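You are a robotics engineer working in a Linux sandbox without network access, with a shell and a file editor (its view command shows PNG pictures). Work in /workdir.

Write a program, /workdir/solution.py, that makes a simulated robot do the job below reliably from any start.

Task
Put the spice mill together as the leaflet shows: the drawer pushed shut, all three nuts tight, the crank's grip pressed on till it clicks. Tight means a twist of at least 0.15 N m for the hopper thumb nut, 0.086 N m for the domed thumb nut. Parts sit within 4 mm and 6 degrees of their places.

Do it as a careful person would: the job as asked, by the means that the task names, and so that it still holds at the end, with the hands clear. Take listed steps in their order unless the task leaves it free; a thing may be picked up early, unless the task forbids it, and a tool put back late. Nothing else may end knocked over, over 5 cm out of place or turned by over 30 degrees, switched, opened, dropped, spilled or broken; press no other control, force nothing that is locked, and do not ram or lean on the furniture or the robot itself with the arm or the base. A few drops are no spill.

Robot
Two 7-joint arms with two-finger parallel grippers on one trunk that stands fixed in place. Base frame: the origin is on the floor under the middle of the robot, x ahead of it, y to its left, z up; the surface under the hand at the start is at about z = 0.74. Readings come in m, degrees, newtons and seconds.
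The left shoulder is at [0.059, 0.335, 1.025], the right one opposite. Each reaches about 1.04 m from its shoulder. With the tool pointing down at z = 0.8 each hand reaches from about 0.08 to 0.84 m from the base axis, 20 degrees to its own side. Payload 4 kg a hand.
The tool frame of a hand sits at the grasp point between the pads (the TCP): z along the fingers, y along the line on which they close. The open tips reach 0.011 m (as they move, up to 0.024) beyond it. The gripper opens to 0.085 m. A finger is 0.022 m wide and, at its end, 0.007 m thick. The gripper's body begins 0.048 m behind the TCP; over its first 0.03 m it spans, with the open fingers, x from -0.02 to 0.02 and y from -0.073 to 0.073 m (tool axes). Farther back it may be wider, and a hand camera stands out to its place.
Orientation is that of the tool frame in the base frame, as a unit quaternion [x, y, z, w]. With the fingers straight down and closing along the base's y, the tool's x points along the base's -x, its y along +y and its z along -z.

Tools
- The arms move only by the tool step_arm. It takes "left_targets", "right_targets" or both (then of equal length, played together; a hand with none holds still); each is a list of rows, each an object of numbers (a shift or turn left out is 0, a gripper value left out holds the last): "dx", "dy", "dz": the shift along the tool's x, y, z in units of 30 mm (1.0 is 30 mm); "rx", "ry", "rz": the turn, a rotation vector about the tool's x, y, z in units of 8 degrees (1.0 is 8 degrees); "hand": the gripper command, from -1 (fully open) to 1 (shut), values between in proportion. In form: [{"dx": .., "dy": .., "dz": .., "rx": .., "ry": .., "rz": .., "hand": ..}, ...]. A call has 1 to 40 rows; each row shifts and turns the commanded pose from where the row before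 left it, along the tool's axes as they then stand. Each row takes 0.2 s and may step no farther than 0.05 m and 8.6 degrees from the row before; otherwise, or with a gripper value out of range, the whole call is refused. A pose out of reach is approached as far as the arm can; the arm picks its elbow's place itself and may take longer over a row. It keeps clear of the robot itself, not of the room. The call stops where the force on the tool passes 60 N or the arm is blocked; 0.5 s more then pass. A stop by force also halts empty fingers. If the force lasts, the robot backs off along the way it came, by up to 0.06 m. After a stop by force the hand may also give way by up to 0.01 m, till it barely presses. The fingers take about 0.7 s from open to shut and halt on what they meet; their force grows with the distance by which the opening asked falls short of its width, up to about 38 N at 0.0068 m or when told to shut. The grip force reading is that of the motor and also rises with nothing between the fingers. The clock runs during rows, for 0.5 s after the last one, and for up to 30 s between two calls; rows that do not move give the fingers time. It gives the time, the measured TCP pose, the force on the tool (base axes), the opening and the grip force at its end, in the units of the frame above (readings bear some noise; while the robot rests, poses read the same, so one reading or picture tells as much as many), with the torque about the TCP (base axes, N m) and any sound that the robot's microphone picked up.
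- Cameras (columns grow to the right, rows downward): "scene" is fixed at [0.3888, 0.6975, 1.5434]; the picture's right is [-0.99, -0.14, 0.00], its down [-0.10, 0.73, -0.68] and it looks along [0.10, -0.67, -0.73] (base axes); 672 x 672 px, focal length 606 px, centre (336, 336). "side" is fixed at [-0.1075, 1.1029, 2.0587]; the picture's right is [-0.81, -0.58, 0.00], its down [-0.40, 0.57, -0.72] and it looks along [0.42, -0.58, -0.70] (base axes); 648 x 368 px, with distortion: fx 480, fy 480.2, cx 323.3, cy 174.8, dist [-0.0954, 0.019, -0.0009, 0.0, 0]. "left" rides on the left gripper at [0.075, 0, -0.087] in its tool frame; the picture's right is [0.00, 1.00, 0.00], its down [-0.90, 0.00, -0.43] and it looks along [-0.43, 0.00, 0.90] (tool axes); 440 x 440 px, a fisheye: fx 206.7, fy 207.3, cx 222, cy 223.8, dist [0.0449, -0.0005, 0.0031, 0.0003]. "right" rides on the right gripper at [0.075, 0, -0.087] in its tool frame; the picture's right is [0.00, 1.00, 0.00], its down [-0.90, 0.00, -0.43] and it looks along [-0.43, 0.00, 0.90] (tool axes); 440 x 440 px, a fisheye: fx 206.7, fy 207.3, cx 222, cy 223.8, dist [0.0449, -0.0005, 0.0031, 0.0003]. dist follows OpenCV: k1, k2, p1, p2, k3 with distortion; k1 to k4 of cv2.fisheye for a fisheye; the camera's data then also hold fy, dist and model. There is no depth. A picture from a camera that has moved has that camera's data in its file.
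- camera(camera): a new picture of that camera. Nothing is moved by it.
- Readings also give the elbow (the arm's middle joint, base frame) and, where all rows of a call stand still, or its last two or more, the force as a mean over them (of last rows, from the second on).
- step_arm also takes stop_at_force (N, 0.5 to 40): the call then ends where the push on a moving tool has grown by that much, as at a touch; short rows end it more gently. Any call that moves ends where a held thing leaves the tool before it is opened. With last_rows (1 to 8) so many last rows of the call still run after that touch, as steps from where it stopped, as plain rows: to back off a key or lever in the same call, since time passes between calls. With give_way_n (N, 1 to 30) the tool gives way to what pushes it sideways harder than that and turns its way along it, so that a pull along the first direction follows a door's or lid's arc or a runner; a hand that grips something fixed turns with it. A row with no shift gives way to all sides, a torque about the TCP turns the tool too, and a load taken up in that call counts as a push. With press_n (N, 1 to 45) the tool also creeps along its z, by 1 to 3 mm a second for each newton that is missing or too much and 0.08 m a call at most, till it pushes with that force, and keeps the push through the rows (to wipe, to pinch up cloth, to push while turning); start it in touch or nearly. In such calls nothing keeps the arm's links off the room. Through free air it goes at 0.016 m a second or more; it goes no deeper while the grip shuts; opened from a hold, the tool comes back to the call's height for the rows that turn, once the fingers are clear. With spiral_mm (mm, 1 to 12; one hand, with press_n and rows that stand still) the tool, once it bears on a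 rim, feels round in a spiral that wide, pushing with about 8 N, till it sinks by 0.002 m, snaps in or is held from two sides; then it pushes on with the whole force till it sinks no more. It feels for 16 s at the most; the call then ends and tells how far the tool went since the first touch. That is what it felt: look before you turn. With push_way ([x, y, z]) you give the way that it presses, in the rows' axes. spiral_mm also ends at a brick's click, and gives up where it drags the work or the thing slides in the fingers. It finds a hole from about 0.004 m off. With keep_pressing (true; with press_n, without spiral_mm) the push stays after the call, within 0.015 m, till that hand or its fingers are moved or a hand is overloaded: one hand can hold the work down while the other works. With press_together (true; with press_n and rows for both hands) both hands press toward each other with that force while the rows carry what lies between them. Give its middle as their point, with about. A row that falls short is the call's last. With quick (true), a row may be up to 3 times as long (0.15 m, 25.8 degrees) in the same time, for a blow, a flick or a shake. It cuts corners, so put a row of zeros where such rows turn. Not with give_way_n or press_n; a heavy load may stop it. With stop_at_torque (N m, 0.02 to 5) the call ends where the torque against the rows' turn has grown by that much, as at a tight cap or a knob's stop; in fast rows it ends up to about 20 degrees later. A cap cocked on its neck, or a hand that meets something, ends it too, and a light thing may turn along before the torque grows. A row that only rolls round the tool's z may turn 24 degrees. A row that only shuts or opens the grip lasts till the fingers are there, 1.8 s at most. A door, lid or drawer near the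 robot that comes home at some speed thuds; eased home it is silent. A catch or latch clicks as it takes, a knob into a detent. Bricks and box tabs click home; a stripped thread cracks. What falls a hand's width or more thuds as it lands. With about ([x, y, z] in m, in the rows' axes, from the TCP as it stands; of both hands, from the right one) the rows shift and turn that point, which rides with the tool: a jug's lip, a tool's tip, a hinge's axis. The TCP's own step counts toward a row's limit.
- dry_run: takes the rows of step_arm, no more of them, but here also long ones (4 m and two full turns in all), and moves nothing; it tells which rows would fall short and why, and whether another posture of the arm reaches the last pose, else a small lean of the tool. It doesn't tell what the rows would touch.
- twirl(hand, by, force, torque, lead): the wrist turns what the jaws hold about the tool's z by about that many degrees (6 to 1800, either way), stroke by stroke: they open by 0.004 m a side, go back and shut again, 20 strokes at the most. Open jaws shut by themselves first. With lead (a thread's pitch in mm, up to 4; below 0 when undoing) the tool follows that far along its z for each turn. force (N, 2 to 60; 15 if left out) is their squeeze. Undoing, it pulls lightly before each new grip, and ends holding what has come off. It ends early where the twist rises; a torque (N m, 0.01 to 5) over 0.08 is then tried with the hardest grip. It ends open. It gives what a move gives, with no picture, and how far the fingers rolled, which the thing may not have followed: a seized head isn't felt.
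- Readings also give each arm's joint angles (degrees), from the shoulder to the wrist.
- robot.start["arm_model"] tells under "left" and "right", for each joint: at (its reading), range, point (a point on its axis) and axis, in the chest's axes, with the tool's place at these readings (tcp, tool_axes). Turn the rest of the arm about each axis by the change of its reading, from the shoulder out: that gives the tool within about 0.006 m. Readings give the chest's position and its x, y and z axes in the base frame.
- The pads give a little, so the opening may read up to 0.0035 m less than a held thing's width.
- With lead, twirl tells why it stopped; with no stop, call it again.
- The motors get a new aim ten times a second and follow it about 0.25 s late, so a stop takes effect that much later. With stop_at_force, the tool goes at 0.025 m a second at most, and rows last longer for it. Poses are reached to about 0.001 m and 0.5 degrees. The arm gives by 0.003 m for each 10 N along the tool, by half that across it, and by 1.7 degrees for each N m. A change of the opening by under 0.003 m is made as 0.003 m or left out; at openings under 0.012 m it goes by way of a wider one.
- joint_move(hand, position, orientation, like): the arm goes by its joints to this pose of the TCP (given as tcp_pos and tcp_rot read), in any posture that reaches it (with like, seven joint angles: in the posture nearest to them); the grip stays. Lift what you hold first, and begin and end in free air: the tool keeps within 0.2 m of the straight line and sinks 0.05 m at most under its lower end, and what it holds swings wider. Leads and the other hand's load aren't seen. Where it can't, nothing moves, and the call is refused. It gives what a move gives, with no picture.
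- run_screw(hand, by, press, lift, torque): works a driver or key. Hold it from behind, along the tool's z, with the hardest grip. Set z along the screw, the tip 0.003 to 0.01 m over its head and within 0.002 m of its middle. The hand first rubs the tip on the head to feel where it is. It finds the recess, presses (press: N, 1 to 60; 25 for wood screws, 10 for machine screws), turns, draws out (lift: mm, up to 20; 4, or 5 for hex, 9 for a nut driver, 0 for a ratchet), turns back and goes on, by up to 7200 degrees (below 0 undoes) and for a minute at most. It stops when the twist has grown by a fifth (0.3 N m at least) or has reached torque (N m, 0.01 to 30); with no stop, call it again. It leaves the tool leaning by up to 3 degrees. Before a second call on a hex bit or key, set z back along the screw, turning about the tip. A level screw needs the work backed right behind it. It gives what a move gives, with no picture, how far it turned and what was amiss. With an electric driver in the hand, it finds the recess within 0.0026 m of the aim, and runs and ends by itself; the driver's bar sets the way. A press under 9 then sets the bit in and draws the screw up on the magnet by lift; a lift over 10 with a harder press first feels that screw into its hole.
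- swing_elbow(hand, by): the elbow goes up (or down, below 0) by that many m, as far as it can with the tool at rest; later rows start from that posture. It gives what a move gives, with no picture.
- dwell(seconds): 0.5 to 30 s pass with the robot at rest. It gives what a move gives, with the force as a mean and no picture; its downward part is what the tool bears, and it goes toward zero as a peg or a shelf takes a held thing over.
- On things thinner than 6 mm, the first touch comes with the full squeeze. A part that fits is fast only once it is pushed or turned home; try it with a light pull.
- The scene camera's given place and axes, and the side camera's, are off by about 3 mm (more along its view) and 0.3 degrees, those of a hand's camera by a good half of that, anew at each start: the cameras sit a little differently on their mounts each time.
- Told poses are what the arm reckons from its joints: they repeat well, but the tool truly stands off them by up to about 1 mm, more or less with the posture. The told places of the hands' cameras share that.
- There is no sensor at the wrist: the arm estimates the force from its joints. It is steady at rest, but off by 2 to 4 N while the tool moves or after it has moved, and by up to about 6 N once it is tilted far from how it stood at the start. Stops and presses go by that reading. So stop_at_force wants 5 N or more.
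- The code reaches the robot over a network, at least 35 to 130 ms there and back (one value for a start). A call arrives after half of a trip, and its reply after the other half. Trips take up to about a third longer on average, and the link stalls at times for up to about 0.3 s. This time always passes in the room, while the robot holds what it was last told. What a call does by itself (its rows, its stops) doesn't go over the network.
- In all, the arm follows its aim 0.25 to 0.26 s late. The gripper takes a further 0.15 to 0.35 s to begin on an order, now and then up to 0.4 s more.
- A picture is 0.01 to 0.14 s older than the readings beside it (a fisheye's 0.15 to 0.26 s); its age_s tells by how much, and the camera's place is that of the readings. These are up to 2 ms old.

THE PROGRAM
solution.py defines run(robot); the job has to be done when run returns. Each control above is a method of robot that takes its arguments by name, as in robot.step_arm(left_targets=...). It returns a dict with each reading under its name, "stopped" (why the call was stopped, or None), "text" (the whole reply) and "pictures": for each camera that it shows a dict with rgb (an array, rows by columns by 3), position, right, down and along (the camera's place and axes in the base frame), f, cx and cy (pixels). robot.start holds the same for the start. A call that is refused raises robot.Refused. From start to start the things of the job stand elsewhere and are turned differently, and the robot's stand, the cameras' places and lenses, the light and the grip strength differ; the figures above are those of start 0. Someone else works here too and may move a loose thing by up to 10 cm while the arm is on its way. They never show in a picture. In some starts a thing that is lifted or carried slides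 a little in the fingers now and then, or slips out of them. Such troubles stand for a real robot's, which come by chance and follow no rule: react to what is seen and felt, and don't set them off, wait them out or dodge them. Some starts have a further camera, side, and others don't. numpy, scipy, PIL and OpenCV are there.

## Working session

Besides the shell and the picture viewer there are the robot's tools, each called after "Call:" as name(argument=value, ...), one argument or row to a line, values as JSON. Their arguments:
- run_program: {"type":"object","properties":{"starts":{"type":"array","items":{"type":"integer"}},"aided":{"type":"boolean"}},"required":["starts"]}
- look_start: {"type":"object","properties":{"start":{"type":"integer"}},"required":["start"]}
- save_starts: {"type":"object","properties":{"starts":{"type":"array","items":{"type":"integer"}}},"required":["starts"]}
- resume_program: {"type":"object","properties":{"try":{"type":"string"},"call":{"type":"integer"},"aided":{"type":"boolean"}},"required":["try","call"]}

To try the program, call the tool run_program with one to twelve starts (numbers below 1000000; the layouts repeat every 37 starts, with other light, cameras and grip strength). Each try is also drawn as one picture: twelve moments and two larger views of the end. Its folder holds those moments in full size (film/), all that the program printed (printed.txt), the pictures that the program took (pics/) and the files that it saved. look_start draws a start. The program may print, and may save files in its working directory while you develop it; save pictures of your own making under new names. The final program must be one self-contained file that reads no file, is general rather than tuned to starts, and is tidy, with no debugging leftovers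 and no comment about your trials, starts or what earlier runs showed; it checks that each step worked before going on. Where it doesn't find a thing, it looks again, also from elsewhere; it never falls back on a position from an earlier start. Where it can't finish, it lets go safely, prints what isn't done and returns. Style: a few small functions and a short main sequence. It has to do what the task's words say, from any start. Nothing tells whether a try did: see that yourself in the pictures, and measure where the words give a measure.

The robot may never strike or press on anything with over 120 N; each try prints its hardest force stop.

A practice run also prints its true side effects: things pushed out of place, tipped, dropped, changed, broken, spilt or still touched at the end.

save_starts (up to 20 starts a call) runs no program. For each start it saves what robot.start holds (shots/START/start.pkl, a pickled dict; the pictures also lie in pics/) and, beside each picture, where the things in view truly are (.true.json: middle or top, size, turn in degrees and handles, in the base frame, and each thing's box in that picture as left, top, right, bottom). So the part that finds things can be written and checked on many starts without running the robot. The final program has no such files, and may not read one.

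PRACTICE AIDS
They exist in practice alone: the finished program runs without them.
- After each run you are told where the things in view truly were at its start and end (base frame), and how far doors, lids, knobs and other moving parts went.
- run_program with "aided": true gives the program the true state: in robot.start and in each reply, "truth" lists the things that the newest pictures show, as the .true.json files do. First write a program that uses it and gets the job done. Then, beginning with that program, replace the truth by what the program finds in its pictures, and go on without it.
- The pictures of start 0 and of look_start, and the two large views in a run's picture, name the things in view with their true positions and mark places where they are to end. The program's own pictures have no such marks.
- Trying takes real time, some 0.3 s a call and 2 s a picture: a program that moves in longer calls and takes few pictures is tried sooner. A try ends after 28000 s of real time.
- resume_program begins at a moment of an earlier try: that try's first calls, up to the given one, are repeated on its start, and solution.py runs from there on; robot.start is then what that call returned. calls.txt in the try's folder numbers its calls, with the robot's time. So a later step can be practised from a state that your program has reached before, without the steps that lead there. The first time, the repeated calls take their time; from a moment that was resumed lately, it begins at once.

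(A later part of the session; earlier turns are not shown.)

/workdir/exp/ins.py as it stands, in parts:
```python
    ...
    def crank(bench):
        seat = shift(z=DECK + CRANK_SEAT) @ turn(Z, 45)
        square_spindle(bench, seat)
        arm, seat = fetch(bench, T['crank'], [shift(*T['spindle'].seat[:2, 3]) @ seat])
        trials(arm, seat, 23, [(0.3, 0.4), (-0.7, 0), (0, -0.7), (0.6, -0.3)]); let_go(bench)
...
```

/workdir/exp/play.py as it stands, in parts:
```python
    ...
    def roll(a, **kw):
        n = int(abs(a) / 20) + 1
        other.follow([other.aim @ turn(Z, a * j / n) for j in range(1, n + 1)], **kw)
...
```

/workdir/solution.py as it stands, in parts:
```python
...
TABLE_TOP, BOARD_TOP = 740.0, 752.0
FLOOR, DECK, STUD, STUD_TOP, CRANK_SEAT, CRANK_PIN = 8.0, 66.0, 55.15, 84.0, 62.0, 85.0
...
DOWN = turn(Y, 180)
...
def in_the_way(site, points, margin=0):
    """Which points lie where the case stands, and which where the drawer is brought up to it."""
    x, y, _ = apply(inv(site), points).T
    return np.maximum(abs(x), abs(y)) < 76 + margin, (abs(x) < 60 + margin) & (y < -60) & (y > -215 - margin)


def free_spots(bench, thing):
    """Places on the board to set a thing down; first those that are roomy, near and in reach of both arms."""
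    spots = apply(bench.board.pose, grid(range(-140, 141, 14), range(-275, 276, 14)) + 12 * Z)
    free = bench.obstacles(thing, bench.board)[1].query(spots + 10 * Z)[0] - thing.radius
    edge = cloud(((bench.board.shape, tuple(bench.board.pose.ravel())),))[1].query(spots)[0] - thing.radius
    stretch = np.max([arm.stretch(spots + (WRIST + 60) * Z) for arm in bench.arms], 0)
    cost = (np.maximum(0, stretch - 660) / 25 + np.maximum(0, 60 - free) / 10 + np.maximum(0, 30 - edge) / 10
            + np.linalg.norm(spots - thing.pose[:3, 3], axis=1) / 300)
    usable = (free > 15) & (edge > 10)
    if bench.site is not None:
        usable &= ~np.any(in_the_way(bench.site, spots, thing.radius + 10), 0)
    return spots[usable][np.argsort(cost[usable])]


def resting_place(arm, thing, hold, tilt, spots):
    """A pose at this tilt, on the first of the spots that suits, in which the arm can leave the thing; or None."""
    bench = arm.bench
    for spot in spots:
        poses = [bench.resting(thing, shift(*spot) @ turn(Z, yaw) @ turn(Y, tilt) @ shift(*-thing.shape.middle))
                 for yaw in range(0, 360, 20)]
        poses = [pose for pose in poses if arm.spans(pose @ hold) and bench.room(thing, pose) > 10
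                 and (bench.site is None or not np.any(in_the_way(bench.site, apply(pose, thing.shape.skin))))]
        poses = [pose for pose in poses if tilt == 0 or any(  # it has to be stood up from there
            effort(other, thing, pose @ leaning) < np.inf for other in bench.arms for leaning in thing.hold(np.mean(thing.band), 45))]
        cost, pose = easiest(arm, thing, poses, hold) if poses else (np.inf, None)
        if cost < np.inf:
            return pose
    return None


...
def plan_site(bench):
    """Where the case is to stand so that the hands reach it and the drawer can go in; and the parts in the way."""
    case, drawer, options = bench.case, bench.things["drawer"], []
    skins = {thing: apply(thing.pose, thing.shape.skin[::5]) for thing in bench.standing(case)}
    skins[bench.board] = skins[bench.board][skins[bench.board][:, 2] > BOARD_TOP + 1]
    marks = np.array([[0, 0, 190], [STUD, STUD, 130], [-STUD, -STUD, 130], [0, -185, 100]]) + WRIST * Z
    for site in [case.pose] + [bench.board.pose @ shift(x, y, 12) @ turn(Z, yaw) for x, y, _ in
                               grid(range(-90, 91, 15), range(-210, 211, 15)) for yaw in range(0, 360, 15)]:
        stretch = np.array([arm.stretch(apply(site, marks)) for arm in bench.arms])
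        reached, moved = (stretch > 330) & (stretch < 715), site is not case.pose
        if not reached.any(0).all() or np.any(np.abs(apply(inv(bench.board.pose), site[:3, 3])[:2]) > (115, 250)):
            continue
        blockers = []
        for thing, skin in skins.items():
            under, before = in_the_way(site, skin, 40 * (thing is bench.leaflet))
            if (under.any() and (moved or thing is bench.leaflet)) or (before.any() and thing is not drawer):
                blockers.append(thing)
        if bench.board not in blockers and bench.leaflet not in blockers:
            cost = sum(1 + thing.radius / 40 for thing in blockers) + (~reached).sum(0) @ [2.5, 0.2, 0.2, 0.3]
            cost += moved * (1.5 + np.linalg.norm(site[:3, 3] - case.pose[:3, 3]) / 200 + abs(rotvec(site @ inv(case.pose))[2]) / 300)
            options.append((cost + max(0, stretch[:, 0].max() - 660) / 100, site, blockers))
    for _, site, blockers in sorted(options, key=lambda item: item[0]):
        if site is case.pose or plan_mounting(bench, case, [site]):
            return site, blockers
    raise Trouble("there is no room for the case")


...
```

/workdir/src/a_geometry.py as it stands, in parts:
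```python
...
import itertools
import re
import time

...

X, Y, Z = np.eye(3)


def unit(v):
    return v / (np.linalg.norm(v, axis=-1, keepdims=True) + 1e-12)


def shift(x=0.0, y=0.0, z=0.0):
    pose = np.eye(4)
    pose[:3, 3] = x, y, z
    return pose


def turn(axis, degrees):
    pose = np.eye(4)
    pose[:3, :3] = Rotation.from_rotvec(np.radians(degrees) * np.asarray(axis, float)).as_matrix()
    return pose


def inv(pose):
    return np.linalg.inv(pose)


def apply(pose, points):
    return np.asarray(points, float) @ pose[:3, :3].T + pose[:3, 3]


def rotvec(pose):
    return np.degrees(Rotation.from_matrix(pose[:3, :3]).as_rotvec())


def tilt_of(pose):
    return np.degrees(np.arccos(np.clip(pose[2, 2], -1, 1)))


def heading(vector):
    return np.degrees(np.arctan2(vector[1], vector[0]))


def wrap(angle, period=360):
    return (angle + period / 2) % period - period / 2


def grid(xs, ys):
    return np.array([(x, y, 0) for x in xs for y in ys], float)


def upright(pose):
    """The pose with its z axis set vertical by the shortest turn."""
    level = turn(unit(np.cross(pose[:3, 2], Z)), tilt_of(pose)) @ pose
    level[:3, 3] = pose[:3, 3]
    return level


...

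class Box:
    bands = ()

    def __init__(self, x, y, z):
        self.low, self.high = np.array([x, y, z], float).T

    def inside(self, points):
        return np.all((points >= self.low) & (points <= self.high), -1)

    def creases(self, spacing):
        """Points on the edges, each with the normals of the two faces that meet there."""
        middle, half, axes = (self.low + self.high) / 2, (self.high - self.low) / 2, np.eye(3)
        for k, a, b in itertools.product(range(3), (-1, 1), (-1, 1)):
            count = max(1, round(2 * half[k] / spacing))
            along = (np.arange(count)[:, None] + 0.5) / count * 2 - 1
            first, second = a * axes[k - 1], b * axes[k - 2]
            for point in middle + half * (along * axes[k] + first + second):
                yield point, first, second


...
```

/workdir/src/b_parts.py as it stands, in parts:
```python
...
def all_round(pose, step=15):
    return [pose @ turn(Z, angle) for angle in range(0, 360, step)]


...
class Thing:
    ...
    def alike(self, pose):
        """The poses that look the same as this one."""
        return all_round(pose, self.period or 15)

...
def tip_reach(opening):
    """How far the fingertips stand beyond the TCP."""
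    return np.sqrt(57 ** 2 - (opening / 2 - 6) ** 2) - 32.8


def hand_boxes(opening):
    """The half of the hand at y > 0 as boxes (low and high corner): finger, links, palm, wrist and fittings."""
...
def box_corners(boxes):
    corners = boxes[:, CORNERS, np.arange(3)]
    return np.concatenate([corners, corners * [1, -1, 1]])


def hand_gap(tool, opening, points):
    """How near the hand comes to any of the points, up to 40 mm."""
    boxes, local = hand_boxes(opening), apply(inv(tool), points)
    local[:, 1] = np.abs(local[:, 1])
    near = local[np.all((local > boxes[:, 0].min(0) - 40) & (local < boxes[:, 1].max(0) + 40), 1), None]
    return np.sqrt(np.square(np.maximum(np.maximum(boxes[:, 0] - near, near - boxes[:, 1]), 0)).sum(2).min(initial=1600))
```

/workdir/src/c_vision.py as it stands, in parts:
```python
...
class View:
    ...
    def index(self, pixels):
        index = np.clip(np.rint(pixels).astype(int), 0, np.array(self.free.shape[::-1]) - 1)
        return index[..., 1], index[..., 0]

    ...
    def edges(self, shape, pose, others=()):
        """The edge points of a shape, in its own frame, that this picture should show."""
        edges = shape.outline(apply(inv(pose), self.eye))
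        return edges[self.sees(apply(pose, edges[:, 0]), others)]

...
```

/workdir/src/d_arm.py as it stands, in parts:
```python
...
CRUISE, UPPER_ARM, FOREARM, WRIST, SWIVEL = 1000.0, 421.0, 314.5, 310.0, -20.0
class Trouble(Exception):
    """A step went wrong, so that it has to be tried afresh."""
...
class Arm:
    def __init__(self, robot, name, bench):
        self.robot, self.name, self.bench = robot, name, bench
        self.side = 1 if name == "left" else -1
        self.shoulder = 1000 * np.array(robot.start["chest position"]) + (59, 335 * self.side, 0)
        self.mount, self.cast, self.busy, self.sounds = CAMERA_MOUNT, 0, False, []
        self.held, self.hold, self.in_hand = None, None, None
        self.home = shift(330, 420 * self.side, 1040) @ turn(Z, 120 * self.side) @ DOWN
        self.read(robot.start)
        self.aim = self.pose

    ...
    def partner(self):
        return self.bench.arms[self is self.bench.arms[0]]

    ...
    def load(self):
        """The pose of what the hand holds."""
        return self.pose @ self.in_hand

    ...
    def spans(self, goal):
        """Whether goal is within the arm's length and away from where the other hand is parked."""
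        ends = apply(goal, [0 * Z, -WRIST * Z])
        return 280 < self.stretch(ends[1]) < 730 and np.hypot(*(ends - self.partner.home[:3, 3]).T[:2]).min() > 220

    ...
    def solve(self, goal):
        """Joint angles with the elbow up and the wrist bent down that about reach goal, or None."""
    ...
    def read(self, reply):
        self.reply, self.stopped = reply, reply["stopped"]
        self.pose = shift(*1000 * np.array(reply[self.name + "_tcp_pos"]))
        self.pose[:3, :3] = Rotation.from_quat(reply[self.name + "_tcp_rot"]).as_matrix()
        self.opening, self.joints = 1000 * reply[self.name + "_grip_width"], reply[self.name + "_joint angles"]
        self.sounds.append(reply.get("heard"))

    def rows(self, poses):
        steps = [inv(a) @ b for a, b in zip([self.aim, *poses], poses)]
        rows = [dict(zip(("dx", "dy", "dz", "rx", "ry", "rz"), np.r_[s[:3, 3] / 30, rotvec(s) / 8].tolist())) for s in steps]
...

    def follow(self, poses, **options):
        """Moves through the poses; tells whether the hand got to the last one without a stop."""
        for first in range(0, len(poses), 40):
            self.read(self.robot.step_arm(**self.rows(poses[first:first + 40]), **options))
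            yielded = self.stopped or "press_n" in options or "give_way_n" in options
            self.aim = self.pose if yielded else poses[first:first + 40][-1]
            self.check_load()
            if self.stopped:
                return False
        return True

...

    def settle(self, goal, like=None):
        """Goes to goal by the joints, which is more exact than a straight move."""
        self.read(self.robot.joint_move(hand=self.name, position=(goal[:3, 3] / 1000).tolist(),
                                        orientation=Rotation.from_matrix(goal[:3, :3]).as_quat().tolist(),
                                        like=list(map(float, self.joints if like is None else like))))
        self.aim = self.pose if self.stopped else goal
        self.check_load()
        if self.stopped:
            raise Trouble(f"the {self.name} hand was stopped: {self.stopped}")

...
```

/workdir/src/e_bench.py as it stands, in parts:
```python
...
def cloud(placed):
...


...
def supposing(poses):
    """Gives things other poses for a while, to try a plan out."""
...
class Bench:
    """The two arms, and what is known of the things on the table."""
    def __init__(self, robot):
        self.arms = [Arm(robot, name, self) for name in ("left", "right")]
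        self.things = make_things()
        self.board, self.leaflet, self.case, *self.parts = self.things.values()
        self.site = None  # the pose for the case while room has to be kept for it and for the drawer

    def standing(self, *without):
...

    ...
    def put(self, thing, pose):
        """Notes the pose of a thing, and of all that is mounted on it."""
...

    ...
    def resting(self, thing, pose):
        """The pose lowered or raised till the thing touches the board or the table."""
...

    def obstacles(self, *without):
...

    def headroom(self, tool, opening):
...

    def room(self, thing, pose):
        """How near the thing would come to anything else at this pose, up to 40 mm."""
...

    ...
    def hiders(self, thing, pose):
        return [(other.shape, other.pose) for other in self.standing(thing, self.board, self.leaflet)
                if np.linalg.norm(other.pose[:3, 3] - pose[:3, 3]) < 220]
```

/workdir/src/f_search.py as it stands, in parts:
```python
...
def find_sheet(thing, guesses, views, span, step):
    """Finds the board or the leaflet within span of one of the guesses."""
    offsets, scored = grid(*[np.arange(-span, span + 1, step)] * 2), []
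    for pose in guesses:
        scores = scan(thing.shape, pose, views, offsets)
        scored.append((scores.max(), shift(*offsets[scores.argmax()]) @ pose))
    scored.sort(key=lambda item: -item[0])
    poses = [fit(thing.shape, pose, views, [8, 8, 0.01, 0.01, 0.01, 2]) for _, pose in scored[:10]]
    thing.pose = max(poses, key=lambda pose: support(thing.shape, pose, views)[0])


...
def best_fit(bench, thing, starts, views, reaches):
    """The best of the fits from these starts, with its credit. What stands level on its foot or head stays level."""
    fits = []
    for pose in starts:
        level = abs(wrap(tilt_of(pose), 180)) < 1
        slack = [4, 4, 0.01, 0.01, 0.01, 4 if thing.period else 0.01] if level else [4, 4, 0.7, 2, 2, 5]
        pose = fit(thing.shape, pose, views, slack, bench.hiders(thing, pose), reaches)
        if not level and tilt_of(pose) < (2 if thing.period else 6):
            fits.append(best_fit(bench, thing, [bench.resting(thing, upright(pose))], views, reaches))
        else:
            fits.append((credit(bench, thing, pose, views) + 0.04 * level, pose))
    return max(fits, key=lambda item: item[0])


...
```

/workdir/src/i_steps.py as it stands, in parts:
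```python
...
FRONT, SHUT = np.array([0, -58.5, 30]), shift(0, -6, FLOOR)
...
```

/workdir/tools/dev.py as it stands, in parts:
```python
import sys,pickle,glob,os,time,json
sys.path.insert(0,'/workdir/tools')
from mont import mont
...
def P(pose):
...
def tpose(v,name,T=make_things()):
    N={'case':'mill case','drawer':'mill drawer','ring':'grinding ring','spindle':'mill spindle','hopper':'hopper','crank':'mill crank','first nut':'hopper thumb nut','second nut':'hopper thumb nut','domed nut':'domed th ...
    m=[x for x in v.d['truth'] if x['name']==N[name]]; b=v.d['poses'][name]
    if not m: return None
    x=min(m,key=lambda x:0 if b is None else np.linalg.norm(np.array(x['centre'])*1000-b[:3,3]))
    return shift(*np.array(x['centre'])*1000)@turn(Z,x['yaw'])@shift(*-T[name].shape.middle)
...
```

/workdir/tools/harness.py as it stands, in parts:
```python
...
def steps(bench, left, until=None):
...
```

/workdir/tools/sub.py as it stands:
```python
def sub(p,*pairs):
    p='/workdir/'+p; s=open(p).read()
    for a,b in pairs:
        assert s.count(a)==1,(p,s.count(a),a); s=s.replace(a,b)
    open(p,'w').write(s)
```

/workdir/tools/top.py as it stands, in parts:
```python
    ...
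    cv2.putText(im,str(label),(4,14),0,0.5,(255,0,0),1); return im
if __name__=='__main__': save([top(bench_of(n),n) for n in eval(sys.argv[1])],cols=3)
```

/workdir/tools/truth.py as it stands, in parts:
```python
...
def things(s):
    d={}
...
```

```bash
cd /workdir; cat > src/g_plan.py <<'E'


# ---------------------------------------------------------------- planning

SPARE_OPENING = 14


def effort(arm, thing, pose, hold, without=()):
    """How awkward it is for the arm to take or leave the thing at this pose; inf where it cannot."""
    bench, tool, opening = arm.bench, pose @ hold.pose, hold.width + SPARE_OPENING
    if not (arm.spans(tool) and arm.spans(shift(z=50) @ tool)
            and min(bench.headroom(tool, hold.width), bench.headroom(tool, opening)) > 0.7):
        return np.inf
    points = bench.obstacles(thing, bench.board, *bench.riders(thing), *without).data
    gap = min(hand_gap(shift(z=height) @ tool, opening, points) for height in (0, 25, 50))
    joints = arm.solve(tool) if gap > 2.5 else None
    if joints is None or arm.solve(shift(z=50) @ tool) is None:
        return np.inf
    return (joints[6] / 100) ** 2 + (joints[4] / 80) ** 2 + max(0, 30 - joints[3]) / 15 + 12 / min(gap, 15) + unease(tool, hold)


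def unease(tool, hold):
    """Leaning hands and short lines of touch make a hold less sure."""
    return ((180 - tilt_of(tool)) / 30) ** 2 + 10 * tool[2, 1] ** 2 + 30 / hold.length


def easiest(arm, thing, poses, hold, without=()):
    return min(((effort(arm, thing, pose, hold, without), pose) for pose in poses), key=first)


def grasps(bench, thing, holds):
    """The cost, arm, hold and pose (one that looks the same) of each way to take the thing; the surest come first."""
    options = [(unease(tool, hold), hold, pose) for pose, hold in itertools.product(thing.alike(thing.pose), holds)
               if (tool := pose @ hold.pose)[2, 2] < -0.53 and abs(tool[2, 1]) < 0.45]
    for (_, hold, pose), arm in itertools.product(sorted(options, key=first), bench.arms):
        cost = effort(arm, thing, pose, hold)
        if cost < np.inf:
            yield cost, arm, hold, pose


def plan_mounting(bench, thing, goals):
    """The arm, hold, pose and goal for taking an upright thing straight to one of the goals; or None."""
    plans = [(np.inf,)]
    for arm, hold in itertools.product(bench.arms, thing.holds[:None if thing is bench.case else 1 + thing.period // 360]):
        taking, pose = easiest(arm, thing, thing.alike(thing.pose), hold)
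        if taking < np.inf:
            leaving, goal = easiest(arm, thing, goals, hold, [bench.case, *bench.riders(bench.case)])
            blind = thing.name == "drawer" and hold.pose[1, 0] > 0
            plans.append((taking + 2 * leaving + 4 * blind, arm, hold, pose, goal))
    return min(plans, key=first)[1:] or None


def in_the_way(site, points, margin=0):
    """Which points lie where the case stands, and which where the drawer is brought up to it."""
    x, y, _ = np.transpose(apply(inv(site), points))
    return np.maximum(abs(x), abs(y)) < 72 + margin, (abs(x) < 60 + margin) & (y < -60) & (y > -215 - margin)


def free_spots(bench, thing):
    """Places on the board to set a thing down; first those that are roomy, near and in reach of both arms."""
    spots = apply(bench.board.pose, grid(range(-140, 141, 14), range(-275, 276, 14)) + 12 * Z)
    free = bench.obstacles(thing, bench.board).query(spots + 10 * Z)[0] - thing.radius
    edge = cloud(((bench.board.shape, tuple(bench.board.pose.ravel())),)).query(spots)[0] - thing.radius
    stretch = np.max([arm.stretch(spots + (WRIST + 60) * Z) for arm in bench.arms], 0)
    cost = (np.maximum(0, stretch - 660) / 25 + np.maximum(0, 60 - free) / 10 + np.maximum(0, 30 - edge) / 10
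            + np.linalg.norm(spots - thing.pose[:3, 3], axis=1) / 300)
    usable = (free > 15) & (edge > 10)
    if bench.site is not None and thing is not bench.case:
        usable &= ~in_the_way(bench.site, spots, thing.elbowroom + 4)[0] & ~in_the_way(bench.site, spots, thing.radius + 10)[1]
    return spots[usable][np.argsort(cost[usable])]


@functools.cache
def holds_to_leave(thing, tilt):
    """The holds in which the thing can be set down at this tilt, each with its unease there."""
    rest = turn(Y, tilt)
    floor = apply(rest, thing.shape.edges[:, 0])[:, 2].min()
    return {hold: unease(tool, hold) for hold in thing.holds if (tool := rest @ hold.pose)[2, 2] < -0.53
            and apply(tool, box_corners(hand_boxes(hold.width)))[..., 2].min() > floor + 0.7}


def is_progress(bench, thing, pose):
    """Whether the thing can go on from this pose: to its seat if it is upright, else to stand upright."""
    site = bench.case.pose if bench.site is None else bench.site
    if bench.site is not None and np.any(in_the_way(site, apply(pose, thing.shape.skin), 4)):
        return False
    with supposing({thing: pose, bench.case: site}):
        if tilt_of(pose) < 1:
            return plan_mounting(bench, thing, [site @ seat for seat in thing.seats[::1 + len(thing.seats) // 8]]) is not None
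        holds = [hold for hold in holds_to_leave(thing, 0) if (pose @ hold.pose)[2, 2] < -0.6]
        return any(effort(arm, thing, pose, hold) < np.inf for hold in holds[::1 + len(holds) // 7] for arm in bench.arms)


def resting_place(arm, thing, hold, tilt, spots, onward=True):
    """A pose at this tilt, on the first of the spots that suits, in which the arm can leave the thing; or None."""
    bench = arm.bench
    for spot in spots:
        poses = [bench.resting(thing, around @ turn(Y, tilt) @ shift(*-thing.core)) for around in all_round(shift(*spot), 20)]
        options = [(effort(arm, thing, pose, hold), pose) for pose in poses if arm.spans(pose @ hold.pose) and bench.room(thing, pose) > 10]
        for cost, pose in sorted(options, key=first):
            if cost < np.inf and (not onward or is_progress(bench, thing, pose)):
                return pose
    return None


def plan_move(bench, thing):
    """The arm, hold, pose and goal for taking a thing to a free spot, upright or else on its side; or None."""
    spots = free_spots(bench, thing)
    for tilt in thing.tilts[:2]:
        holds, best = holds_to_leave(thing, tilt), {}
        for _, arm, hold, pose in sorted(itertools.islice(grasps(bench, thing, holds), 120), key=lambda way: way[0] + holds[way[2]]):
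            best.setdefault((arm, hold), pose)
        for some, count in ((spots[:12:4], 12), (spots[12::len(spots) // 25 + 1], 6)):
            for (arm, hold), pose in list(best.items())[:count]:
                goal = resting_place(arm, thing, hold, tilt, some)
                if goal is not None:
                    return arm, hold, pose, goal
    return None


def plan_steadying(bench, crank):
    """The cost, arm and pose for keeping the crank's end between the fingers while the other hand is on the nut."""
    points, plans = bench.obstacles(*bench.riders(bench.case)).data, [(np.inf, None, None)]
    for arm, lean in itertools.product(bench.arms, (60, 48, 72)):
        tool = crank @ shift(CRANK_PIN) @ turn(Y, lean) @ turn(Z, 180) @ DOWN @ shift(z=8 - tip_reach(22))
        joints = [arm.solve(tool @ shift(z=-back)) for back in (0, 35)]
        if (all(angles is not None for angles in joints) and hand_gap(tool @ shift(z=-35), 40, points) > 15
                and arm.partner.spans(shift(*crank[:3, 3] + 90 * Z) @ DOWN)):
            plans.append((abs(joints[0][4]) / 100 + abs(joints[0][6]) / 200 - arm.side * crank[1, 0] + abs(lean - 60) / 8, arm, tool))
    return min(plans, key=first)


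def plan_crank(bench):
    """The cost and seat of a crank that can be steadied; best toward a corner, where a press will not tip the mill."""
    return min(((plan_steadying(bench, bench.case.pose @ seat)[0] + abs(wrap(heading(seat[:3, 0]) - 45, 90)) / 20, seat)
                for seat in all_round(shift(z=DECK + CRANK_SEAT))), key=first)


def possible_sites(bench):
    """The cost of each pose for the case, the pose, the parts that have to make way, and those that crowd it."""
    case, drawer = bench.case, bench.things["drawer"]
    skins = {thing: apply(thing.pose, thing.shape.skin[::5]) for thing in bench.standing(case)}
    skins[bench.board] = skins[bench.board][skins[bench.board][:, 2] > BOARD_TOP + 1]
    cores = {part: (apply(part.pose, part.core), part.elbowroom) for part in bench.parts if part in skins}
    marks = np.array([[0, 0, 190], [STUD, STUD, 130], [-STUD, -STUD, 130], [0, -185, 100]]) + WRIST * Z
    spots = grid(range(-90, 91, 15), range(-210, 211, 15)) + 12 * Z
    for site in [case.pose] + [site for spot in spots for site in all_round(bench.board.pose @ shift(*spot))]:
        stretch = np.array([arm.stretch(apply(site, marks)) for arm in bench.arms])
        reached, moved = (stretch > 330) & (stretch < 715), site is not case.pose
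        if reached[:, 0].all() and reached.any(0).all() and np.all(np.abs(apply(inv(bench.board.pose), site[:3, 3])[:2]) < (115, 250)):
            near, blockers = [part for part in cores if in_the_way(site, *cores[part])[0]], []
            for thing, skin in skins.items():
                under, before = in_the_way(site, skin, 44 if thing is bench.leaflet else 4)
                if ((under.any() or thing in near) and (moved or thing is bench.leaflet)) or (before.any() and thing is not drawer):
                    blockers.append(thing)
            cost = sum(1 + thing.radius / 40 for thing in blockers) + (~reached).sum(0) @ [0, 0.2, 0.2, 0.3]
            cost += moved * (1.5 + np.linalg.norm(site[:3, 3] - case.pose[:3, 3]) / 200 + abs(rotvec(site @ inv(case.pose))[2]) / 300)
            if bench.board not in blockers and bench.leaflet not in blockers:
                yield cost + max(0, stretch[:, 0].max() - 660) / 100, site, blockers, near


def plan_site(bench):
    """Where the case is to stand so that the hands reach it and the drawer can go in; and the parts in the way."""
    case, drawer = bench.case, bench.things["drawer"]
    can_take = functools.cache(lambda thing: any(grasps(bench, thing, thing.holds)))
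    for _, site, blockers, near in sorted(possible_sites(bench), key=first):
        if all(map(can_take, blockers + near)):
            with supposing(dict.fromkeys(blockers)):
                if site is not case.pose and not plan_mounting(bench, case, [site]):
                    continue
                with supposing({case: site}):
                    if plan_crank(bench)[0] < np.inf and any(effort(arm, drawer, site @ drawer.seats[0], hold, [case]) < np.inf
                                                             for arm in bench.arms for hold in drawer.holds[:2]):
                        return site, blockers
    raise Trouble("there is no room for the case")
E
cat > /tmp/e.py <<'E'
from sub import sub
sub('src/a_geometry.py',('def unit(v):','first = operator.itemgetter(0)\n\n\ndef unit(v):'),('import re\n','import operator\nimport re\n'),('X, Y, Z = np.eye(3)\n\n\n','X, Y, Z = np.eye(3)\n'))
s=open('src/a_geometry.py').read()
i=s.index('class Box')
s=s[:i]+s[i:].replace('first','one').replace('second','other')
open('src/a_geometry.py','w').write(s)
sub('src/d_arm.py',('''        for first in range(0, len(poses), 40):
            self.read(self.robot.step_arm(**self.rows(poses[first:first + 40]), **options))''','''        for batch in (poses[k:k + 40] for k in range(0, len(poses), 40)):
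            self.read(self.robot.step_arm(**self.rows(batch), **options))'''),('poses[first:first + 40][-1]','batch[-1]'),
('''    def settle(self''','''    def roll(self, steps):
        """Turns the hand about its own axis by each of the steps."""
        self.follow([self.aim @ turn(Z, angle) for angle in np.cumsum(steps)])

    def settle(self'''))
sub('src/e_bench.py',('''        return [(other.shape, other.pose) for other in self.standing(thing, self.board, self.leaflet)
                if np.linalg.norm(other.pose[:3, 3] - pose[:3, 3]) < 220]''','''        """The shapes and poses of what may hide the thing if it has this pose."""
        riders = self.riders(thing)
        return [(part.shape, pose @ part.seat) for part in riders] + [
            (other.shape, other.pose) for other in self.standing(thing, self.board, self.leaflet, *riders)
            if np.linalg.norm(other.pose[:3, 3] - pose[:3, 3]) < 220]'''),
('''        self.site = None ''','''        self.asides = itertools.cycle((0, 25, -25))  # each look round is taken from other spots than the last
        self.site = None '''))
E
PYTHONPATH=tools python3 /tmp/e.py; sed -i 's/key=lambda item: item\[0\]/key=first/; s/key=lambda item: -item\[0\]/key=first, reverse=True/' src/*.py
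cat > tools/plans.py <<'E'
import sys; sys.path.insert(0,'/workdir/tools')
from dev import *
def empty_bench():
    st={'chest position':[0,0,1.025],'stopped':None}
    for h in ('left','right'): st.update({h+'_tcp_pos':[.4,0,1.1],h+'_tcp_rot':[0,1,0,0],h+'_grip_width':.085,h+'_joint angles':[0]*7})
    class R: start=st
    return Bench(R)
def bench_of(n):
    d=pickle.load(open(f'/workdir/layouts/{n}.pkl','rb')); B=empty_bench()
    for k,p in d['poses'].items(): B.things[k].pose=p
    for t in [B.case]+B.parts:
        if tilt_of(t.pose)<(2 if t.period else 6): t.pose=B.resting(t,upright(t.pose))
    return B
def move(B,t0):
    c=time.process_time()
    for t in with_neighbours(B,t0):
        plan=plan_move(B,t)
        if plan: break
    else: raise Trouble('no way '+t0.name)
    a,h,p,g=plan; B.put(t,g)
    print(f'  move {t.name} {a.name[0]} tilt {tilt_of(p):.0f}->{tilt_of(g):.0f} lean {180-tilt_of(p@h.pose):.0f}/{180-tilt_of(g@h.pose):.0f} w{h.width:.0f} l{h.length:.0f} to {g[:2,3].round()} {time.process_time()-c:.0f}s',flush=True)
def fetch_(B,t):
    for k in range(5):
        plan=tilt_of(t.pose)<2.5 and plan_mounting(B,t,[B.case.pose@s for s in t.seats])
        if plan: t.seat=inv(B.case.pose)@plan[3]; t.pose=plan[3]; return
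        move(B,t)
    raise Trouble('loop '+t.name)
def whole(B):
    T=B.things
    for _ in range(10):
        c=time.process_time(); B.site,bl=plan_site(B)
        if bl: move(B,bl[0])
        elif B.site is B.case.pose: break
        else: print('  carry case to',P(B.site),'l%d'%plan_mounting(B,B.case,[B.site])[1].length,'%.0fs'%(time.process_time()-c)); B.put(B.case,B.site)
    else: raise Trouble('site loop')
    fetch_(B,T['drawer']); T['drawer'].seat=SHUT; B.put(B.case,B.case.pose); B.site=None
    for k in ('ring','spindle','hopper','first nut','second nut'): fetch_(B,T[k])
    c,seat=plan_crank(B); print('  crank yaw',round(heading(seat[:3,0])),'base',round(heading((B.case.pose@seat)[:3,0])),round(c,2))
    T['crank'].seats=[seat]; T['grip'].seats=all_round(seat@shift(85,0,7))
    for k in ('crank','domed nut','grip'): fetch_(B,T[k])
if __name__=='__main__':
  for n in eval(sys.argv[1]):
    if not os.path.exists(f'/workdir/layouts/{n}.pkl'): continue
    B=bench_of(n); t0=time.process_time(); print('layout',n,'case',P(B.case.pose),flush=True)
    try: whole(B)
    except Trouble as e: print('  TROUBLE',e)
    print('  %.0fs'%(time.process_time()-t0),flush=True)
E
```

```text
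(no output)
```

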